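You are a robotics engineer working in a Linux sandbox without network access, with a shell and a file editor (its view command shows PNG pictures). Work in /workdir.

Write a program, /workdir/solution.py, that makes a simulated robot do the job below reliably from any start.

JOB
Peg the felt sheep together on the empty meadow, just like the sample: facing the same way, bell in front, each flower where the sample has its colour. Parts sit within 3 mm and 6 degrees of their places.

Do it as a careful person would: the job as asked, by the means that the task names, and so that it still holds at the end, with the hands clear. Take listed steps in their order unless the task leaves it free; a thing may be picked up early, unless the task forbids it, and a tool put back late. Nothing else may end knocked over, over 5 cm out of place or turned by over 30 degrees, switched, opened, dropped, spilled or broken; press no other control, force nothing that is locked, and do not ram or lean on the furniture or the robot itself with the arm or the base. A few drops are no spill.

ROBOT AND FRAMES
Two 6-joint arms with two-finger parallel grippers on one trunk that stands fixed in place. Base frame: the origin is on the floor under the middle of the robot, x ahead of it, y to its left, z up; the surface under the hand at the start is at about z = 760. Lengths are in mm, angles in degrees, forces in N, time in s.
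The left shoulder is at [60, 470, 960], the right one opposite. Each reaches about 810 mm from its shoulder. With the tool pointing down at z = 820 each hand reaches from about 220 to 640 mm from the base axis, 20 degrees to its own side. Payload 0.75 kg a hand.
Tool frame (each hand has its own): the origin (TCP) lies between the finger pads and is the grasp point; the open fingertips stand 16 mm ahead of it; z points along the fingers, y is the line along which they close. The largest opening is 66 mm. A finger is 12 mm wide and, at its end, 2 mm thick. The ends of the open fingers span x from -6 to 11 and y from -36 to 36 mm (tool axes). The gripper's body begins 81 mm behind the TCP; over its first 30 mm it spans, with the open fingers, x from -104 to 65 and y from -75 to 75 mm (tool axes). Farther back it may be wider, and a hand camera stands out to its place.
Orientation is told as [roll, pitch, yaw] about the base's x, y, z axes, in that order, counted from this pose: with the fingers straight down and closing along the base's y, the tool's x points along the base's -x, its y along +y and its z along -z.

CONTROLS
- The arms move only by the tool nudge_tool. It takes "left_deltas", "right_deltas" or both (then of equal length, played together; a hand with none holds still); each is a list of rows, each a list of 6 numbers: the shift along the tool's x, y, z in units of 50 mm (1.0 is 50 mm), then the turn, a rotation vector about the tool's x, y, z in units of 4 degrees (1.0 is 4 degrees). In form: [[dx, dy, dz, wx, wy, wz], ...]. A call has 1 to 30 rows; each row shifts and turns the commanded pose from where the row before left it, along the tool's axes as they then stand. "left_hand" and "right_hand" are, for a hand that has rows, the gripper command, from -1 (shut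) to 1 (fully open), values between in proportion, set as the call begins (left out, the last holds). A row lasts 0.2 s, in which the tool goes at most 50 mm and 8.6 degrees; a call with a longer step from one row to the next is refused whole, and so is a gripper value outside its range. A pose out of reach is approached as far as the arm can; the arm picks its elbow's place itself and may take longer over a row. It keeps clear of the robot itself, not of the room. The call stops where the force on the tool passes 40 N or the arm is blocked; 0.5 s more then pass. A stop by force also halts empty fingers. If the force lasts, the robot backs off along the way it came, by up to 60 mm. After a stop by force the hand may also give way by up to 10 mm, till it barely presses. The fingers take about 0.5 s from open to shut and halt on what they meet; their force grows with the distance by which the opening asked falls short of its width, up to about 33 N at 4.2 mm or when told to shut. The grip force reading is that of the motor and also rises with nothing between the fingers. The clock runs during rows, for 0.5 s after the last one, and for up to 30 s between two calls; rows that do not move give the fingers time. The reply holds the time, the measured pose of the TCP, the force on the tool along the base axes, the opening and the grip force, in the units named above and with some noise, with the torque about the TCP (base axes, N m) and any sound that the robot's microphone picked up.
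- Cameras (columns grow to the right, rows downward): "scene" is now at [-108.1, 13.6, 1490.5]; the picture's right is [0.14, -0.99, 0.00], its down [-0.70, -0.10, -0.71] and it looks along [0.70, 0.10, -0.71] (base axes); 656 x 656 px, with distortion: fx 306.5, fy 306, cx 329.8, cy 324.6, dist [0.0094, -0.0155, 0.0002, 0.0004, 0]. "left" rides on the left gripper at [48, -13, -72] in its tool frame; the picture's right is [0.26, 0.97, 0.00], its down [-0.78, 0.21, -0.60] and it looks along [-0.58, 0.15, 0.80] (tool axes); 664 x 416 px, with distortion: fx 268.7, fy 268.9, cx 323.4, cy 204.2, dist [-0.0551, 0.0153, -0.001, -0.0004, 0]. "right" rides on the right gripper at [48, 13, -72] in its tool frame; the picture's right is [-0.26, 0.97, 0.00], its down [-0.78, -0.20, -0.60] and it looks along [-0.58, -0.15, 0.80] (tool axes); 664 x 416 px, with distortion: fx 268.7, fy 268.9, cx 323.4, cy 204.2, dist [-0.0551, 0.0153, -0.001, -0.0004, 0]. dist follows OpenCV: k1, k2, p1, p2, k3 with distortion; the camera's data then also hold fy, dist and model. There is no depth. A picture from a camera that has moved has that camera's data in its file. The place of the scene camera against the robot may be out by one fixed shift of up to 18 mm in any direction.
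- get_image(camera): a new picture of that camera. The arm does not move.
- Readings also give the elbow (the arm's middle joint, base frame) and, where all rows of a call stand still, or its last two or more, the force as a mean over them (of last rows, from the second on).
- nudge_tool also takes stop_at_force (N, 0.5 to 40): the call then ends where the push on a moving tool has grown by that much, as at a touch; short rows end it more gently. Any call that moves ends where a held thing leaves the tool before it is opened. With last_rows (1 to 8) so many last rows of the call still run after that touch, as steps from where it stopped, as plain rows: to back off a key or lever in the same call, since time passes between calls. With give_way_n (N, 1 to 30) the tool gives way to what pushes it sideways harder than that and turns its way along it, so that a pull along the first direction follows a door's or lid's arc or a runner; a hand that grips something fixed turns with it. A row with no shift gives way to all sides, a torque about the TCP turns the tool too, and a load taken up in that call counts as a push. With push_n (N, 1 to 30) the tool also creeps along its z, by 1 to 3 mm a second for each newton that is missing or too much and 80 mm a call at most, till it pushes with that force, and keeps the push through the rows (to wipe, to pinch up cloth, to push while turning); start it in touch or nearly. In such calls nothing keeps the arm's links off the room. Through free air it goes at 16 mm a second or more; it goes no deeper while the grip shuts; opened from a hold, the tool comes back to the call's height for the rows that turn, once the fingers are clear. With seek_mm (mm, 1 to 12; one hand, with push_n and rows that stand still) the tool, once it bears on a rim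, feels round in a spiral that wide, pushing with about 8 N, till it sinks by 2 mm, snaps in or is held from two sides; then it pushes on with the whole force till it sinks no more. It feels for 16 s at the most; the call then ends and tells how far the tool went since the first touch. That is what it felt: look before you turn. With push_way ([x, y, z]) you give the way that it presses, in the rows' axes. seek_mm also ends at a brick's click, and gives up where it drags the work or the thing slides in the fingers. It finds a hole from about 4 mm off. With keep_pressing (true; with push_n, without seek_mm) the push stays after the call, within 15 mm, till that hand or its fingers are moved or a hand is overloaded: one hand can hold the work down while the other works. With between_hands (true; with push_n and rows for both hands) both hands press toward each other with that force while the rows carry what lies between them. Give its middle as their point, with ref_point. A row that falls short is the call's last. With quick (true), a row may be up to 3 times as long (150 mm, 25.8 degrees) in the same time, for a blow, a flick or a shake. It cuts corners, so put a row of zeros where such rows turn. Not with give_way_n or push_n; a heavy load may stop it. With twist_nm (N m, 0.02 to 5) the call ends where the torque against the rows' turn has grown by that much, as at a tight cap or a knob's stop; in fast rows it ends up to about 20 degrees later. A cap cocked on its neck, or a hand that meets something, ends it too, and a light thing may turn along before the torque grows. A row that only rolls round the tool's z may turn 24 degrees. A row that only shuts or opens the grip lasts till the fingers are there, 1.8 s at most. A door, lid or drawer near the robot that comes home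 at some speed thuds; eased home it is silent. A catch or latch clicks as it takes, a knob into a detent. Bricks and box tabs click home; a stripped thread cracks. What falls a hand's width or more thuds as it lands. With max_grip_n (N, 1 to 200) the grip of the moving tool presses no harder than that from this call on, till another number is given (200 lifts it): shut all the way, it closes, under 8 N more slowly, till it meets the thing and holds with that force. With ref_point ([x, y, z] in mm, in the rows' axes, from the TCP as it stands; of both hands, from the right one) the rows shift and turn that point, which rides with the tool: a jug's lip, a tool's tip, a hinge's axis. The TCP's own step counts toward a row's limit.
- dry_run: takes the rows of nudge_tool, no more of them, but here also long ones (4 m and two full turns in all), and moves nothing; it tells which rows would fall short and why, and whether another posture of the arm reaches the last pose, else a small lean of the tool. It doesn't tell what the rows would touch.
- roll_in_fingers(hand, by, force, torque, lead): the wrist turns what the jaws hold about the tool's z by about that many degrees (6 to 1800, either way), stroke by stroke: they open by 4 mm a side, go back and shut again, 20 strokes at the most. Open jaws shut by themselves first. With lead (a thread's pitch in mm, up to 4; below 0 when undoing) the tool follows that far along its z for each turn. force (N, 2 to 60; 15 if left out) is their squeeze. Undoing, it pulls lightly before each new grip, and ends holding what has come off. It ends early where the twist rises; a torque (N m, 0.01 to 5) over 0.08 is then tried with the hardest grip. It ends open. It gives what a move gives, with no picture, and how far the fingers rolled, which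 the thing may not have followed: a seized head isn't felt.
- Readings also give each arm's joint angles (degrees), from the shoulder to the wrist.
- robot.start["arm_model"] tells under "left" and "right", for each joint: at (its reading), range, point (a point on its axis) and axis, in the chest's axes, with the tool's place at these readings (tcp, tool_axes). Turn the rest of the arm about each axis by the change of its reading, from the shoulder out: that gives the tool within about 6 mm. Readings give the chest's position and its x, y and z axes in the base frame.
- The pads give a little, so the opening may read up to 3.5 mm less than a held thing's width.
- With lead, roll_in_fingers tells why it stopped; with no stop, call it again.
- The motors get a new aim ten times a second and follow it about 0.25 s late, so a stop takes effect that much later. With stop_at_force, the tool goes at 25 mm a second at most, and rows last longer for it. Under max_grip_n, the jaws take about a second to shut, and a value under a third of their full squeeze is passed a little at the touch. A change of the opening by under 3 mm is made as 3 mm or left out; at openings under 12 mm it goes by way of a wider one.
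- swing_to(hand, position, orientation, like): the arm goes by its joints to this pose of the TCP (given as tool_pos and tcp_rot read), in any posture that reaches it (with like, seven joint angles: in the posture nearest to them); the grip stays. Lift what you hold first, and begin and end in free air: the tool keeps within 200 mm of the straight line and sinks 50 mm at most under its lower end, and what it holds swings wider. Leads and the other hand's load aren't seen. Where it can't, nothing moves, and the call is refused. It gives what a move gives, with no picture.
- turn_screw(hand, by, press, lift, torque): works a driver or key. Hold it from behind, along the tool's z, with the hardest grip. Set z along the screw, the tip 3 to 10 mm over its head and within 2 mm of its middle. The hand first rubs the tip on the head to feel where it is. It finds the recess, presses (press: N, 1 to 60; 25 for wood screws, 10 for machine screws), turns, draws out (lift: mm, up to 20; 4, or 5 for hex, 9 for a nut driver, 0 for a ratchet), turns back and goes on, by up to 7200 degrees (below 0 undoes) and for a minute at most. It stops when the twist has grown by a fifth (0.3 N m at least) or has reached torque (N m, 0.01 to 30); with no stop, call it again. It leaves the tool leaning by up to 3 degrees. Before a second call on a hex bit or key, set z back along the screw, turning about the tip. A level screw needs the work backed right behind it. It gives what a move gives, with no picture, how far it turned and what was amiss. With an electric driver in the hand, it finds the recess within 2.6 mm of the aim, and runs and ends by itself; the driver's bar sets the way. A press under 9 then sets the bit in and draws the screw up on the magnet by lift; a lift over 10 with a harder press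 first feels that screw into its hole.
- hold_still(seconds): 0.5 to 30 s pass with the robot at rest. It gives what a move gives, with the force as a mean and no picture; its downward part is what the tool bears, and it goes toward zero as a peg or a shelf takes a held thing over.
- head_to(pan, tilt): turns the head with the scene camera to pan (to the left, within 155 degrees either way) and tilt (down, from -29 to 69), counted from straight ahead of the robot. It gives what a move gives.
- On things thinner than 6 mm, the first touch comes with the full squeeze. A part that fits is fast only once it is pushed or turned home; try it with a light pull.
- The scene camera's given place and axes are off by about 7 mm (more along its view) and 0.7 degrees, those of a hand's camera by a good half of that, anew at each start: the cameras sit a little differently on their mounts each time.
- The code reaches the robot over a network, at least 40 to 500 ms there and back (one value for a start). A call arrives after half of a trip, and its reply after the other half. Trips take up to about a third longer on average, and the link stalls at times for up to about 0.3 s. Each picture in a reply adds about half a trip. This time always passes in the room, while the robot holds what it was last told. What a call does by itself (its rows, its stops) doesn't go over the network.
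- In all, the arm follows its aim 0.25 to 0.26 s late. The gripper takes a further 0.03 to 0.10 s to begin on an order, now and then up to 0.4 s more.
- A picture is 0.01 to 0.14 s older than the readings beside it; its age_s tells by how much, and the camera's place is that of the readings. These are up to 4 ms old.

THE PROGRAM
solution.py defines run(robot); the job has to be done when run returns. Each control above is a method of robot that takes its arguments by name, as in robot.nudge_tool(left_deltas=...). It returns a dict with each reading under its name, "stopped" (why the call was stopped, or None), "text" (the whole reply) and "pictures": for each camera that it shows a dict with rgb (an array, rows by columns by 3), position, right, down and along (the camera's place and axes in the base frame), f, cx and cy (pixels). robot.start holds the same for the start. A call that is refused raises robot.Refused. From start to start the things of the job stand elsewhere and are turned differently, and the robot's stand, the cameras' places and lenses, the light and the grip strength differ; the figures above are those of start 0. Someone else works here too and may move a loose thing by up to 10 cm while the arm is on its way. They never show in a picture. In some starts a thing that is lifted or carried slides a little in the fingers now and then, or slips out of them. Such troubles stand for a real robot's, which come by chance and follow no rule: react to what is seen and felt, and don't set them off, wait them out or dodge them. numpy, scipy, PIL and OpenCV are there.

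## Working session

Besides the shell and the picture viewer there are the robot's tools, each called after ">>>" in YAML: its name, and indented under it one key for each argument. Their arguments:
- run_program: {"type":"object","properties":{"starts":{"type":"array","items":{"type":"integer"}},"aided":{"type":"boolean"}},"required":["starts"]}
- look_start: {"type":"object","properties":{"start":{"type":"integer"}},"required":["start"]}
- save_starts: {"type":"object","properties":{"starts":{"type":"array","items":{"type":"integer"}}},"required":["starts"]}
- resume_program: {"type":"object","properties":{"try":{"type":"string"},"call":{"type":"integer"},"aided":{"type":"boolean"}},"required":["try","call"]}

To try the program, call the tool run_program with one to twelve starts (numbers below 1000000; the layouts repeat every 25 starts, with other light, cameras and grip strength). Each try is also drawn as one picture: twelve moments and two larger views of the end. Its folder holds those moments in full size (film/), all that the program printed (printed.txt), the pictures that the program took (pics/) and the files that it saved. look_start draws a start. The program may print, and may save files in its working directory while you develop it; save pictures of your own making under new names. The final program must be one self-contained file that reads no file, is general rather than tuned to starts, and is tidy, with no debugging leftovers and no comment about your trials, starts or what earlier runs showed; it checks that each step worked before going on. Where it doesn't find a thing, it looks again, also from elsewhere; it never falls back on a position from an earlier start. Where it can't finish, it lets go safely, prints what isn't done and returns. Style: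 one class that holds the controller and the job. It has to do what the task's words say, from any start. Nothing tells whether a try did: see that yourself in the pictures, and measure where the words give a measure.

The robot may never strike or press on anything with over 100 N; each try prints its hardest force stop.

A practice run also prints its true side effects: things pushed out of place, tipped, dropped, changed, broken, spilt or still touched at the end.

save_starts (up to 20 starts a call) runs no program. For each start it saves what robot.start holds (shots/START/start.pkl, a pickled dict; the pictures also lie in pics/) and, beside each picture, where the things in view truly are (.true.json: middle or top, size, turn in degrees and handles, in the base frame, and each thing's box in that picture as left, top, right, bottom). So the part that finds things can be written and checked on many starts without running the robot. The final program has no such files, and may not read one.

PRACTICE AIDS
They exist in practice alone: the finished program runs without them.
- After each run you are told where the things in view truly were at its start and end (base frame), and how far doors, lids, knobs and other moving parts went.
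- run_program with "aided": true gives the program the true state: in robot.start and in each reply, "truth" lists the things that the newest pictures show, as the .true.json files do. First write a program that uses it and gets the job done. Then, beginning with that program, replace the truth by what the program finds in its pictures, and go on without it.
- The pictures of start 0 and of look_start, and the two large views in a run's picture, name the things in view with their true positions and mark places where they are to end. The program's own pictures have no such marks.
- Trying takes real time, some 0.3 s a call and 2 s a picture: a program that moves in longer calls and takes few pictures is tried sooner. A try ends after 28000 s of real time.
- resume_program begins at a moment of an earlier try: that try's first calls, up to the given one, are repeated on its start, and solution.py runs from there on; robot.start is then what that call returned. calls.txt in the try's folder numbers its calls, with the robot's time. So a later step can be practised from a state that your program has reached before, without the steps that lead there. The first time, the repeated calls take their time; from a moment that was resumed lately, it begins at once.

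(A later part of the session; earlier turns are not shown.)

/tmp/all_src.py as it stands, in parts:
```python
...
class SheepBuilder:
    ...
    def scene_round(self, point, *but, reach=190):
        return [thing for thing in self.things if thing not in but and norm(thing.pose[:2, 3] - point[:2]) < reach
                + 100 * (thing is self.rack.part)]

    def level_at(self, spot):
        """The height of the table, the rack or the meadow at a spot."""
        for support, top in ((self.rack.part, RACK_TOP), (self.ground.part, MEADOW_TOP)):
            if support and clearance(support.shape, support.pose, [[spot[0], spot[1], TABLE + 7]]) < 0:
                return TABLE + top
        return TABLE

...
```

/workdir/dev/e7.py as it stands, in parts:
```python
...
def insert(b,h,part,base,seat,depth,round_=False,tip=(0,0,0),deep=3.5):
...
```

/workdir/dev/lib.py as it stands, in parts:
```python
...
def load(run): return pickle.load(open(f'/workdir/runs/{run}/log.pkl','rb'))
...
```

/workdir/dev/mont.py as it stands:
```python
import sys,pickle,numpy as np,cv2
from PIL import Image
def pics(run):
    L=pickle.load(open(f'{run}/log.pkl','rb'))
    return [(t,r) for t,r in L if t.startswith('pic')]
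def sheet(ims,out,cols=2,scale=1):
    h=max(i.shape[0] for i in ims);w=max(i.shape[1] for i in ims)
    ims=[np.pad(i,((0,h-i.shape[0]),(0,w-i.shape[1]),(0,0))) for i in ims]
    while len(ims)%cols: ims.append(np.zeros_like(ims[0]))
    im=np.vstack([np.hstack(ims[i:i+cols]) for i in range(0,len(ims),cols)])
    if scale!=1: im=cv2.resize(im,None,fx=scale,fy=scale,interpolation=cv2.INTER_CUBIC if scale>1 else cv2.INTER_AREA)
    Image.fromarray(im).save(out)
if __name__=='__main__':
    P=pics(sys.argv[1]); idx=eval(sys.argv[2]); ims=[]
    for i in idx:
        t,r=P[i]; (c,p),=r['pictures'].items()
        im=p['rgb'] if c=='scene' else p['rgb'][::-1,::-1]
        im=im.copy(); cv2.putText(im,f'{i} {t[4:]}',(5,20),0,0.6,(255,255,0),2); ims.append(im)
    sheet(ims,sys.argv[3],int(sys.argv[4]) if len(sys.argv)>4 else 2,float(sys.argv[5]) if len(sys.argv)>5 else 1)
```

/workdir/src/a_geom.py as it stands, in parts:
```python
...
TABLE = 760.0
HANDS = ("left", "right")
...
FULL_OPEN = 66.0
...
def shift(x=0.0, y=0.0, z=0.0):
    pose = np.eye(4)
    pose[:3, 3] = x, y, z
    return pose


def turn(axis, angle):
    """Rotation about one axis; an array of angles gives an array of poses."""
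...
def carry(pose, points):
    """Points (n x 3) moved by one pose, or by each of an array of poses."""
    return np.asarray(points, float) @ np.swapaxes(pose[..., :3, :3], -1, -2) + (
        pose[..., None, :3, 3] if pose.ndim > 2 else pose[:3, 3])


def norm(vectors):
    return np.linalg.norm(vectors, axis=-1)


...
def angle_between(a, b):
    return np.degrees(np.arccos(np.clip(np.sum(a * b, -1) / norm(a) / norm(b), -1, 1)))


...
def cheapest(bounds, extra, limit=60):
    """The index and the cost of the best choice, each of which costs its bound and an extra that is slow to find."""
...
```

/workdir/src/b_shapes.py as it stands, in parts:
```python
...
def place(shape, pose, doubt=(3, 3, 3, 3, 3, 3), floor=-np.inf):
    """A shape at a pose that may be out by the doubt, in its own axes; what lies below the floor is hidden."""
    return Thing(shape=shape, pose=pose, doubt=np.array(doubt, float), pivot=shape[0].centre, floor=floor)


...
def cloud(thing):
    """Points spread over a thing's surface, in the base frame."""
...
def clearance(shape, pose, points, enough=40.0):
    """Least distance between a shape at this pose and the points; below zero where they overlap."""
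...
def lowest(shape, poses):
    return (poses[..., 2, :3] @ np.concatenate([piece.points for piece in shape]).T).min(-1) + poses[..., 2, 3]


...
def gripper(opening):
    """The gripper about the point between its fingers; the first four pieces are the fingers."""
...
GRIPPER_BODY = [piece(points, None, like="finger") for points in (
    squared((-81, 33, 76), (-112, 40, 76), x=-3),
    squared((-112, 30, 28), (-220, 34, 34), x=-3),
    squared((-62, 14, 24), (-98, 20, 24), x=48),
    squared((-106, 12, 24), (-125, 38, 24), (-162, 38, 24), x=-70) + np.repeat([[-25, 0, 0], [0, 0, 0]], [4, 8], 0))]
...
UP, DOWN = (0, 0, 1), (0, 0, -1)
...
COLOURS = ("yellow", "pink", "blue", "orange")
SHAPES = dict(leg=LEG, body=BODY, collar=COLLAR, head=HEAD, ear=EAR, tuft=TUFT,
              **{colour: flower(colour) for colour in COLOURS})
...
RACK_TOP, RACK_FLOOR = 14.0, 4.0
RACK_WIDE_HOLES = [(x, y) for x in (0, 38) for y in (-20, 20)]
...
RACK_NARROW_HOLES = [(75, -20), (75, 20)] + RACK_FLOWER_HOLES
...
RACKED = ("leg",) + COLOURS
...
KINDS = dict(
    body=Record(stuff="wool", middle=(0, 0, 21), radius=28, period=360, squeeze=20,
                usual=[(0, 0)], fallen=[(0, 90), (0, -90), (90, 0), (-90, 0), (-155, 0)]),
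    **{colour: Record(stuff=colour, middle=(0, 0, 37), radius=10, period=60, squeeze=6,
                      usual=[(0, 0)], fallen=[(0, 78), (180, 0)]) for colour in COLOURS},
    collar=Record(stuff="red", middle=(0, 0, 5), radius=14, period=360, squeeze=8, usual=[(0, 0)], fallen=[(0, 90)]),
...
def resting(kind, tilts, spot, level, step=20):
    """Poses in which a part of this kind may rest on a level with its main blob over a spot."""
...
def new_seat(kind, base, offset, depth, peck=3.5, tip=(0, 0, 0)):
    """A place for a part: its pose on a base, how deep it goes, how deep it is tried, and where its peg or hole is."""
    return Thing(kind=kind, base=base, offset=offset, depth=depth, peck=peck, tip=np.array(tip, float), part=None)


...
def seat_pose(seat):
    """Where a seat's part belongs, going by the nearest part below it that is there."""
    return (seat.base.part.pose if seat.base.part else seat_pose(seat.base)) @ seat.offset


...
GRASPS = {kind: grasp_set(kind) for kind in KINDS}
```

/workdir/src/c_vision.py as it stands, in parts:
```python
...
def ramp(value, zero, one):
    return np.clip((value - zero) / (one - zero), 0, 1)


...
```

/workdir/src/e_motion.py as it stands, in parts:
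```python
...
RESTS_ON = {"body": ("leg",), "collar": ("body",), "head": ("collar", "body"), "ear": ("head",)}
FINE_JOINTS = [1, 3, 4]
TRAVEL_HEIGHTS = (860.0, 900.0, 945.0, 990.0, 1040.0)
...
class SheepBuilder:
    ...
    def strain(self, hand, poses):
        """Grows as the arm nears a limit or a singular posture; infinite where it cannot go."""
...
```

```bash
cd /workdir; cat > src/g_plan.py <<'E'

    # ------------------------------------------------------------ choosing grasps

    def reach_cost(self, hand, poses):
        """A quick cost of holding the tool at these poses and a little above them."""
        flat, costs = poses.reshape(-1, 4, 4), np.full(poses.shape[:-2], np.inf).ravel()
        lean = angle_between(flat[:, :3, 2], np.array(DOWN))
        fair = np.flatnonzero(lean < MOST_LEAN)
        fair = fair[lowest(GRIPPER_BODY, flat[fair]) > TABLE + 5]
        costs[fair] = (self.strain(hand, flat[fair]) + 0.5 * self.strain(hand, shift(z=HOVER) @ flat[fair])
                       + (lean[fair] / 50) ** 2)
        return costs.reshape(poses.shape[:-2])

    def surroundings(self, point, *but, also=()):
        """The things near a point, and points on them."""
        things = [thing for thing in self.scene_round(point, *but, reach=300)] + list(also)
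        points = np.concatenate([cloud(thing) for thing in things])
        return Record(points=points[norm(points - point) < 230],
                      near=[thing for thing in things if clearance(thing.shape, thing.pose, [point], 45) < 45])

    def finger_gap(self, pose, opening, around):
        """How far the fingers stay from other things, and how far their tips stay from things and the table."""
        fingers = gripper(round(opening))[:4]
        tips = carry(pose, np.r_[fingers[0].points[:4], fingers[2].points[:4]])
        return clearance(fingers, pose, around.points, 6), min(
            [tips[:, 2].min() - TABLE] + [clearance(thing.shape, thing.pose, tips, 6) for thing in around.near])

    def room_cost(self, pose, width, around, play=OPEN_PLAY):
        """What it costs that other things are near the gripper, holding this width at this pose and letting it go."""
        body = clearance(GRIPPER_BODY, pose, around.points, 15)
        if body < 4:
            return np.inf
        opening = min(width + play, FULL_OPEN)
        sides, tips = np.min([self.finger_gap(at, gap, around) for at, gap in (
            (pose, width - 2), (pose, opening), (shift(z=14) @ pose, opening))], 0)
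        return np.inf if min(sides, tips) < 0.7 else 1.5 * (ramp(body, 15, 4) ** 2 + ramp(sides, 6, 0.7) ** 2)

    def seat_room_cost(self, pose, width, around, depth):
        """The same at a seat, where the part may be let go before it is all the way in."""
        for short in (0, depth * 0.25, depth * 0.5):
            cost = self.room_cost(shift(z=short) @ pose, width, around, RELEASE_PLAY)
            if np.isfinite(cost):
                return cost + 4 * short / depth
        return np.inf

    def grasp_costs(self, hand, kind, pose, room_cost, limit=260):
        """What each grasp of a part at this pose costs; only the best by reach are looked into."""
        grasps = GRASPS[kind]
        tools = pose @ grasps.pose
        bounds, costs = self.reach_cost(hand, tools) + grasps.cost, np.full(len(tools), np.inf)
        for k in np.argsort(bounds)[:limit]:
            if np.isfinite(bounds[k]):
                costs[k] = bounds[k] + room_cost(tools[k], grasps.width[k])
        return costs

    def pick_costs(self, hand, part, pose):
        around = self.surroundings(pose[:3, 3], part)
        return self.grasp_costs(hand, part.kind, pose, lambda tool, width: self.room_cost(tool, width, around))

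    def seat_costs(self, hand, seat, also=()):
        """What it costs to seat a part with each grasp, turned as its symmetry allows."""
        pose, grasps = seat_pose(seat), GRASPS[seat.kind]
        around = self.surroundings(pose[:3, 3], also=also)
        costs = self.grasp_costs(hand, seat.kind, pose,
                                 lambda tool, width: self.seat_room_cost(tool, width, around, seat.depth))
        best = np.full(grasps.family.max() + 1, np.inf)
        np.minimum.at(best, grasps.family, costs - grasps.cost)
        return best[grasps.family]

    def order_of(self, seats):
        """An order in which the seats filled earlier are least in the way."""
        seats, order = list(seats), []
        while seats:
            stand_ins = [place(SHAPES[seat.kind], seat_pose(seat)) for seat in seats]
            costs = [min(self.seat_costs(hand, seat, [other for other in stand_ins if other is not own]).min()
                         for hand in HANDS) + 0.5 * (seat.kind != "leg") for seat, own in zip(seats, stand_ins)]
            order.insert(0, seats.pop(int(np.argmin(costs))))
        return order

    def rests_for(self, part):
        """Free places where a part can be put down on its way: poses on the table or the rack, and seats in the rack."""
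        kind, rack, rests = part.kind, self.rack.part, []
        others = [thing for thing in self.things if thing is not part]
        if kind not in RACKED:
            table = ConvexHull(self.table).equations
            grid = np.stack(np.meshgrid(np.arange(200, 680, 30), np.arange(-330, 330, 30)), -1).reshape(-1, 2)
            grid = np.r_[grid[(grid @ table[:, :2].T + table[:, 2]).max(1) < -8], [carry(part.pose, KINDS[kind].middle)[:2]]]
            spots = [(spot, TABLE) for spot in grid]
            spots += [(spot, TABLE + RACK_TOP) for spot in carry(rack.pose, [(x, 0, 0) for x in (75, 105, 135)])
                      ] if rack and kind in ("head", "collar") else []
            points = np.concatenate([cloud(thing) for thing in others])
            tilts = KINDS[kind].fallen if kind == "tuft" else KINDS[kind].usual[:1]
            for spot, level in spots:
                near = points[(norm(points[:, :2] - spot[:2]) < 70) & (points[:, 2] > level + 1)]
                if self.level_at(spot) == level and np.all(norm(near[:, :2] - spot[:2]) > KINDS[kind].radius + 10):
                    rests += [Record(pose=pose, seat=None, cost=0.0) for pose in resting(kind, tilts, spot, level, 15)
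                              if clearance(SHAPES[kind], pose, near, 9) > 8]
        holes = RACK_WIDE_HOLES if kind in ("leg", "ear") else RACK_NARROW_HOLES if kind in COLOURS + ("tuft",) else []
        for hole, yaw in itertools.product(holes if rack else (), range(0, KINDS[kind].period or 1, 15)):
            seat = new_seat(kind, self.rack, shift(*hole, RACK_FLOOR + (kind == "ear")) @ turn("z", yaw), 9)
            if all(norm(thing.pose[:2, 3] - seat_pose(seat)[:2, 3]) > 30 for thing in self.loose if thing is not part):
                rests.append(Record(pose=seat_pose(seat), seat=seat, cost=1.0))
        return rests

    def best_rest(self, part, holds, seat_costs):
        """The best way to put a part down so that it can be seated next: a hold, a rest and their cost.

        A hold is a hand, its tool's pose on the part, the width held and a cost. Where no rest leads on to the seat,
        one near the robot is best."""
        grasps, rests = GRASPS[part.kind], self.rests_for(part)
        if not rests or not holds:
            return None, None, np.inf
        poses = np.array([rest.pose for rest in rests])
        onward = [Record(hand=hand, pose=grasps.pose[k], width=grasps.width[k], cost=costs[k] + grasps.cost[k])
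                  for hand, costs in seat_costs.items() for k in np.argsort(costs + grasps.cost)[:90 if KINDS[part.kind].period < 360 else 30]
                  if np.isfinite(costs[k])]
        bounds = [np.array([self.reach_cost(way.hand, poses @ way.pose) + way.cost for way in ways]
                           + [np.full(len(poses), np.inf)]).T for ways in (holds, onward)]
        nearer = DETOUR + norm(poses[:, :2, 3] - [330, 0]) / 60
        least = bounds[0].min(1) + np.minimum(bounds[1].min(1), nearer)
        chosen, around = {}, functools.lru_cache(None)(lambda *spot: self.surroundings(np.array(spot), part))

        def extra(q):
            near = around(*np.round(carry(poses[q], KINDS[part.kind].middle), -1))
            (chosen[q], put), (_, pick) = (
                cheapest(bound[q], lambda k: self.room_cost(poses[q] @ ways[k].pose, ways[k].width, near), 8)
                for bound, ways in zip(bounds, (holds, onward)))
            return put + min(pick, nearer[q]) - least[q]

        q, cost = cheapest(least + [rest.cost for rest in rests], extra, 400)
        return (None, None, cost) if q is None else (holds[chosen[q]], rests[q], cost)

    def choose_grasp(self, seat):
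        """The part, the hand and the grasp with which to begin filling a seat."""
        grasps, options = GRASPS[seat.kind], []
        seat_costs = {hand: self.seat_costs(hand, seat) for hand in HANDS}
        for part in [part for part in self.loose if part.kind == seat.kind]:
            if part.kind == "leg" and part.pose[2, 2] < 0.5 and part.pose[0, 2] * (1 - part.pose[2, 2] ** 2) - 9 * -part.pose[2, 2] < 0:
                part.pose = part.pose @ shift(z=56) @ turn("x", 180)
            holds = []
            for hand in HANDS:
                costs = self.pick_costs(hand, part, part.pose) + part.__dict__.get("tried", {}).get(hand, 0)
                ways = [Record(hand=hand, part=part, index=k, pose=grasps.pose[k], width=grasps.width[k], cost=costs[k])
                        for k in np.argsort(costs) if np.isfinite(costs[k])]
                options += [(way.cost + seat_costs[hand][way.index], way, None) for way in ways]
                holds += ways[:40]
            if min([option[0] for option in options], default=np.inf) > HOP + 1.5:
                way, rest, cost = self.best_rest(part, holds, seat_costs)
                options.append((cost + HOP, way, rest))
        return min(options, key=lambda option: option[0], default=(np.inf, None, None))
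E
python3 - <<'E'
s=open('/workdir/src/e_motion.py').read()
s=s.replace('FINE_JOINTS =','''MOST_LEAN, HOVER = 63.0, 35.0
OPEN_PLAY, RELEASE_PLAY = 11.0, 6.0
HOP, DETOUR = 2.5, 7.0
FINE_JOINTS =''',1)
open('/workdir/src/e_motion.py','w').write(s)
E
cat > dev/p1.py <<'E'
exec(open('/workdir/dev/lib.py').read())
def lean(P): return angle_between(P[:3,2],np.array(DOWN))
for n in eval(sys.argv[1]):
    b=pickle.load(open(f'/tmp/b{n}.pkl','rb'));t0=time.time()
    order=b.order_of(b.seats[:8])+b.seats[8:];t1=time.time();line=f'{n}:'
    for seat in order:
        line+=f' | {seat.kind[:3]}'
        for hop in range(4):
            c,w,rest=b.choose_grasp(seat)
            if not np.isfinite(c): line+=' FAIL';p=[p for p in b.loose if p.kind==seat.kind][0];break
            p=w.part;line+=f' {w.hand[0].upper()}{lean(w.pose):.0f}'+('' if seat.kind!='ear' else 'ABCS'[0 if w.width==15.6 else 1 if w.width==29 else 2 if w.width==16.5 else 3])+f':{c:.1f}'
            if rest is None: break
            p.pose=rest.pose;line+='>hole' if rest.seat else '>'
        b.loose.remove(p);seat.part=p;p.pose=seat_pose(seat)
    print(line,round(t1-t0),round(time.time()-t1),flush=True)
E
python3 dev/p1.py "range(6)" > /tmp/o1 2>&1 & python3 dev/p1.py "range(6,12)" > /tmp/o2 2>&1; wait; cat /tmp/o1 /tmp/o2
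```

```text
Still running in the background as job /tmp/bash_jobs.1000/82901449792f (pid 3633).
```

```bash
cd /workdir; ls; ls src dev; wc -l src/*; cat /tmp/o1 /tmp/o2; cat /tmp/bash_jobs.1000/82901449792f/stdout | tail -50; cat /tmp/bash_jobs.1000/82901449792f/stderr | tail
```

```text
dev
m1.py
m2.py
pics
runs
shots
solution.py
src
start0
tl.py
v_a.png
v_b.png
v_c.png
v_layouts.png
v_scenes.png
dev:
base0.py
crop.py
dry.py
e1.py
e2.py
e3.py
e4.py
e5.py
e6.py
e7.py
e8.py
f1.py
f2.pkl
f2.py
f3.py
f3_body.pkl
f3_collar.pkl
f3_ear.pkl
f3_flower.pkl
f3_head.pkl
f3_leg.pkl
f3_tuft.pkl
f4.py
f5.py
f6.py
g1.py
g2.py
g3.py
j1.py
j2.py
j3.py
kin.py
lib.py
lib_head.txt
logger.py
mk.sh
mont.py
p1.py
plot.py
pnp.pkl
s1.py
t1.py
t10.py
t11.py
t2.py
t3.py
t4.py
t5.py
t6.py
t7.py
t8.py
t9.py
vis0.py

src:
a_geom.py
b_shapes.py
c_vision.py
e_motion.py
f_survey.py
g_plan.py
  168 src/a_geom.py
  281 src/b_shapes.py
  385 src/c_vision.py
  251 src/e_motion.py
  237 src/f_survey.py
  150 src/g_plan.py
 1472 total
0: | pin R30:1.5 | blu R30:1.4 | ora L30:1.0 | yel R25:0.9 | leg R30:1.0 | leg R30:1.1 | leg R35:1.9 | leg R40:2.2 | bod L40:2.6 | col R15:1.2 | hea R20:1.6 | ear L50A:5.3> R15A:1.5 | ear L40C:6.2> R25A:1.0 | tuf R20:2.5 | tuf L30:1.3 45 49
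1: | yel L40:2.6 | pin L35:1.7 | leg R40:2.1 | leg R40:2.7 | blu R30:1.2 | leg R35:1.8 | leg R40:2.6 | ora R25:0.7 | bod R30:2.7 | col R40:3.8 | hea R45:2.0 | ear L55A:3.7 | ear R40C:8.8> R25A:7.2> R40S:6.3 | tuf L45:4.7 | tuf R25:1.2 30 34
2: | yel R40:2.6 | pin R35:1.6 | leg R35:1.4 | leg R35:2.5 | blu R25:0.8 | ora R20:0.4 | leg R35:1.8 | leg R40:2.6 | bod R20:2.4 | col R30:2.6 | hea R40:3.9 | ear R32S:4.5 | ear R30C:7.6> R32S:4.0 | tuf R35:3.4 | tuf L50:4.5 41 37
3: | yel R45:3.7 | pin L40:2.1 | leg R40:2.5 | leg R40:3.4 | blu R30:1.2 | ora R25:0.7 | leg R50:4.3 | leg L5:6.7>hole R40:2.9 | bod R25:1.3 | col R5:5.1> R5:5.1> R5:5.1> R5:5.1> | hea R0:4.0> R40:1.5 | ear R35C:9.2> L60A:5.4 | ear R0A:11.3> R39S:5.3 | tuf R5:8.6>hole R40:3.6 | tuf FAIL 37 59
4: | yel L35:1.9 | pin L30:1.2 | leg R35:1.5 | leg L35:2.3 | blu R25:0.8 | ora R20:0.4 | leg R30:1.2 | leg R40:2.6 | bod R25:1.0 | col R0:4.9> R0:4.9> R0:4.9> R0:4.9> | hea R40:1.6 | ear L50C:3.7 | ear L5A:8.3> R30A:6.7> R34S:6.2 | tuf L40:3.6 | tuf L20:5.5>hole R15:0.8 49 66
5: | yel R10:0.2 | pin R5:0.0 | ora R0:0.0 | blu R0:0.0 | leg R10:0.1 | leg R5:0.0 | leg R5:0.0 | leg R0:0.0 | bod R5:0.0 | col R5:0.8 | hea R5:0.1 | ear L30A:1.0 | ear L30A:4.1> R5A:1.2 | tuf R15:1.3 | tuf L0:4.9>hole R0:0.3 89 63
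6: | yel L45:3.1 | leg R40:2.2 | leg R40:3.1 | pin L35:1.9 | blu R35:1.5 | leg R35:2.0 | leg R40:2.9 | ora R25:0.8 | bod R30:2.6 | col R15:5.7> R0:5.5> R0:5.5> R0:5.5> | hea R45:2.0 | ear L55A:4.2 | ear FAIL | tuf L50:4.9 | tuf FAIL 31 36
7: | yel R25:0.6 | pin R15:0.2 | blu R5:0.0 | ora R0:0.0 | leg R15:0.2 | leg R15:0.2 | leg R5:0.1 | leg R5:0.0 | bod R10:0.2 | col R15:1.5 | hea R15:0.3 | ear L25A:0.8 | ear R15C:1.9 | tuf R25:1.8 | tuf R25:1.6 82 51
8: | yel R40:2.5 | pin R35:1.5 | leg R35:1.5 | leg R35:2.4 | blu R25:0.7 | ora R20:0.4 | leg R40:1.9 | leg R40:2.5 | bod R25:0.9 | col FAIL | hea R35:1.3 | ear L60C:6.1 | ear L5C:15.2>hole L0A:8.8> R32S:4.5 | tuf R40:3.6 | tuf R20:0.8 42 52
9: | yel L45:3.0 | leg R40:3.1 | leg L45:3.8 | pin L35:1.8 | blu R35:1.6 | leg R40:2.7 | leg R55:6.3 | ora R30:0.9 | bod R30:2.1 | col R0:5.7> R0:5.7> R0:5.7> R0:5.7> | hea R0:4.7> R45:2.2 | ear L55C:5.3 | ear FAIL | tuf L50:4.6 | tuf L45:4.4 29 57
10: | pin R35:2.0 | blu R35:1.6 | yel R35:1.5 | ora R30:1.2 | leg R30:1.1 | leg R30:1.2 | leg R35:1.9 | leg R40:2.4 | bod R0:5.5> L40:3.0 | col R0:4.2> R20:2.1 | hea R25:2.4 | ear R20C:2.7 | ear L45A:4.5> R30A:0.9 | tuf L10:6.3>hole R25:3.2 | tuf L35:2.3 38 47
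11: | leg L0:6.8>hole L0:6.8>hole L0:6.8>hole L0:6.8>hole | leg R50:4.5 | ora L5:7.0>hole R40:3.4 | blu L40:2.6 | leg L35:3.1 | leg R50:4.4 | pin L30:1.3 | yel L25:0.8 | bod R5:5.1> L40:2.6 | col R15:5.6> L30:2.5 | hea R5:3.8> L35:1.3 | ear L65A:10.3> R60A:5.5 | ear R52S:14.7> R30A:10.7> R30A:10.7> R30A:10.7> | tuf L50:5.7 | tuf R55:5.0 14 52
0: | pin R30:1.5 | blu R30:1.4 | ora L30:1.0 | yel R25:0.9 | leg R30:1.0 | leg R30:1.1 | leg R35:1.9 | leg R40:2.2 | bod L40:2.6 | col R15:1.2 | hea R20:1.6 | ear L50A:5.3> R15A:1.5 | ear L40C:6.2> R25A:1.0 | tuf R20:2.5 | tuf L30:1.3 45 49
1: | yel L40:2.6 | pin L35:1.7 | leg R40:2.1 | leg R40:2.7 | blu R30:1.2 | leg R35:1.8 | leg R40:2.6 | ora R25:0.7 | bod R30:2.7 | col R40:3.8 | hea R45:2.0 | ear L55A:3.7 | ear R40C:8.8> R25A:7.2> R40S:6.3 | tuf L45:4.7 | tuf R25:1.2 30 34
2: | yel R40:2.6 | pin R35:1.6 | leg R35:1.4 | leg R35:2.5 | blu R25:0.8 | ora R20:0.4 | leg R35:1.8 | leg R40:2.6 | bod R20:2.4 | col R30:2.6 | hea R40:3.9 | ear R32S:4.5 | ear R30C:7.6> R32S:4.0 | tuf R35:3.4 | tuf L50:4.5 41 37
3: | yel R45:3.7 | pin L40:2.1 | leg R40:2.5 | leg R40:3.4 | blu R30:1.2 | ora R25:0.7 | leg R50:4.3 | leg L5:6.7>hole R40:2.9 | bod R25:1.3 | col R5:5.1> R5:5.1> R5:5.1> R5:5.1> | hea R0:4.0> R40:1.5 | ear R35C:9.2> L60A:5.4 | ear R0A:11.3> R39S:5.3 | tuf R5:8.6>hole R40:3.6 | tuf FAIL 37 59
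4: | yel L35:1.9 | pin L30:1.2 | leg R35:1.5 | leg L35:2.3 | blu R25:0.8 | ora R20:0.4 | leg R30:1.2 | leg R40:2.6 | bod R25:1.0 | col R0:4.9> R0:4.9> R0:4.9> R0:4.9> | hea R40:1.6 | ear L50C:3.7 | ear L5A:8.3> R30A:6.7> R34S:6.2 | tuf L40:3.6 | tuf L20:5.5>hole R15:0.8 49 66
5: | yel R10:0.2 | pin R5:0.0 | ora R0:0.0 | blu R0:0.0 | leg R10:0.1 | leg R5:0.0 | leg R5:0.0 | leg R0:0.0 | bod R5:0.0 | col R5:0.8 | hea R5:0.1 | ear L30A:1.0 | ear L30A:4.1> R5A:1.2 | tuf R15:1.3 | tuf L0:4.9>hole R0:0.3 89 63
6: | yel L45:3.1 | leg R40:2.2 | leg R40:3.1 | pin L35:1.9 | blu R35:1.5 | leg R35:2.0 | leg R40:2.9 | ora R25:0.8 | bod R30:2.6 | col R15:5.7> R0:5.5> R0:5.5> R0:5.5> | hea R45:2.0 | ear L55A:4.2 | ear FAIL | tuf L50:4.9 | tuf FAIL 31 36
7: | yel R25:0.6 | pin R15:0.2 | blu R5:0.0 | ora R0:0.0 | leg R15:0.2 | leg R15:0.2 | leg R5:0.1 | leg R5:0.0 | bod R10:0.2 | col R15:1.5 | hea R15:0.3 | ear L25A:0.8 | ear R15C:1.9 | tuf R25:1.8 | tuf R25:1.6 82 51
8: | yel R40:2.5 | pin R35:1.5 | leg R35:1.5 | leg R35:2.4 | blu R25:0.7 | ora R20:0.4 | leg R40:1.9 | leg R40:2.5 | bod R25:0.9 | col FAIL | hea R35:1.3 | ear L60C:6.1 | ear L5C:15.2>hole L0A:8.8> R32S:4.5 | tuf R40:3.6 | tuf R20:0.8 42 52
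9: | yel L45:3.0 | leg R40:3.1 | leg L45:3.8 | pin L35:1.8 | blu R35:1.6 | leg R40:2.7 | leg R55:6.3 | ora R30:0.9 | bod R30:2.1 | col R0:5.7> R0:5.7> R0:5.7> R0:5.7> | hea R0:4.7> R45:2.2 | ear L55C:5.3 | ear FAIL | tuf L50:4.6 | tuf L45:4.4 29 57
10: | pin R35:2.0 | blu R35:1.6 | yel R35:1.5 | ora R30:1.2 | leg R30:1.1 | leg R30:1.2 | leg R35:1.9 | leg R40:2.4 | bod R0:5.5> L40:3.0 | col R0:4.2> R20:2.1 | hea R25:2.4 | ear R20C:2.7 | ear L45A:4.5> R30A:0.9 | tuf L10:6.3>hole R25:3.2 | tuf L35:2.3 38 47
11: | leg L0:6.8>hole L0:6.8>hole L0:6.8>hole L0:6.8>hole | leg R50:4.5 | ora L5:7.0>hole R40:3.4 | blu L40:2.6 | leg L35:3.1 | leg R50:4.4 | pin L30:1.3 | yel L25:0.8 | bod R5:5.1> L40:2.6 | col R15:5.6> L30:2.5 | hea R5:3.8> L35:1.3 | ear L65A:10.3> R60A:5.5 | ear R52S:14.7> R30A:10.7> R30A:10.7> R30A:10.7> | tuf L50:5.7 | tuf R55:5.0 14 52
```

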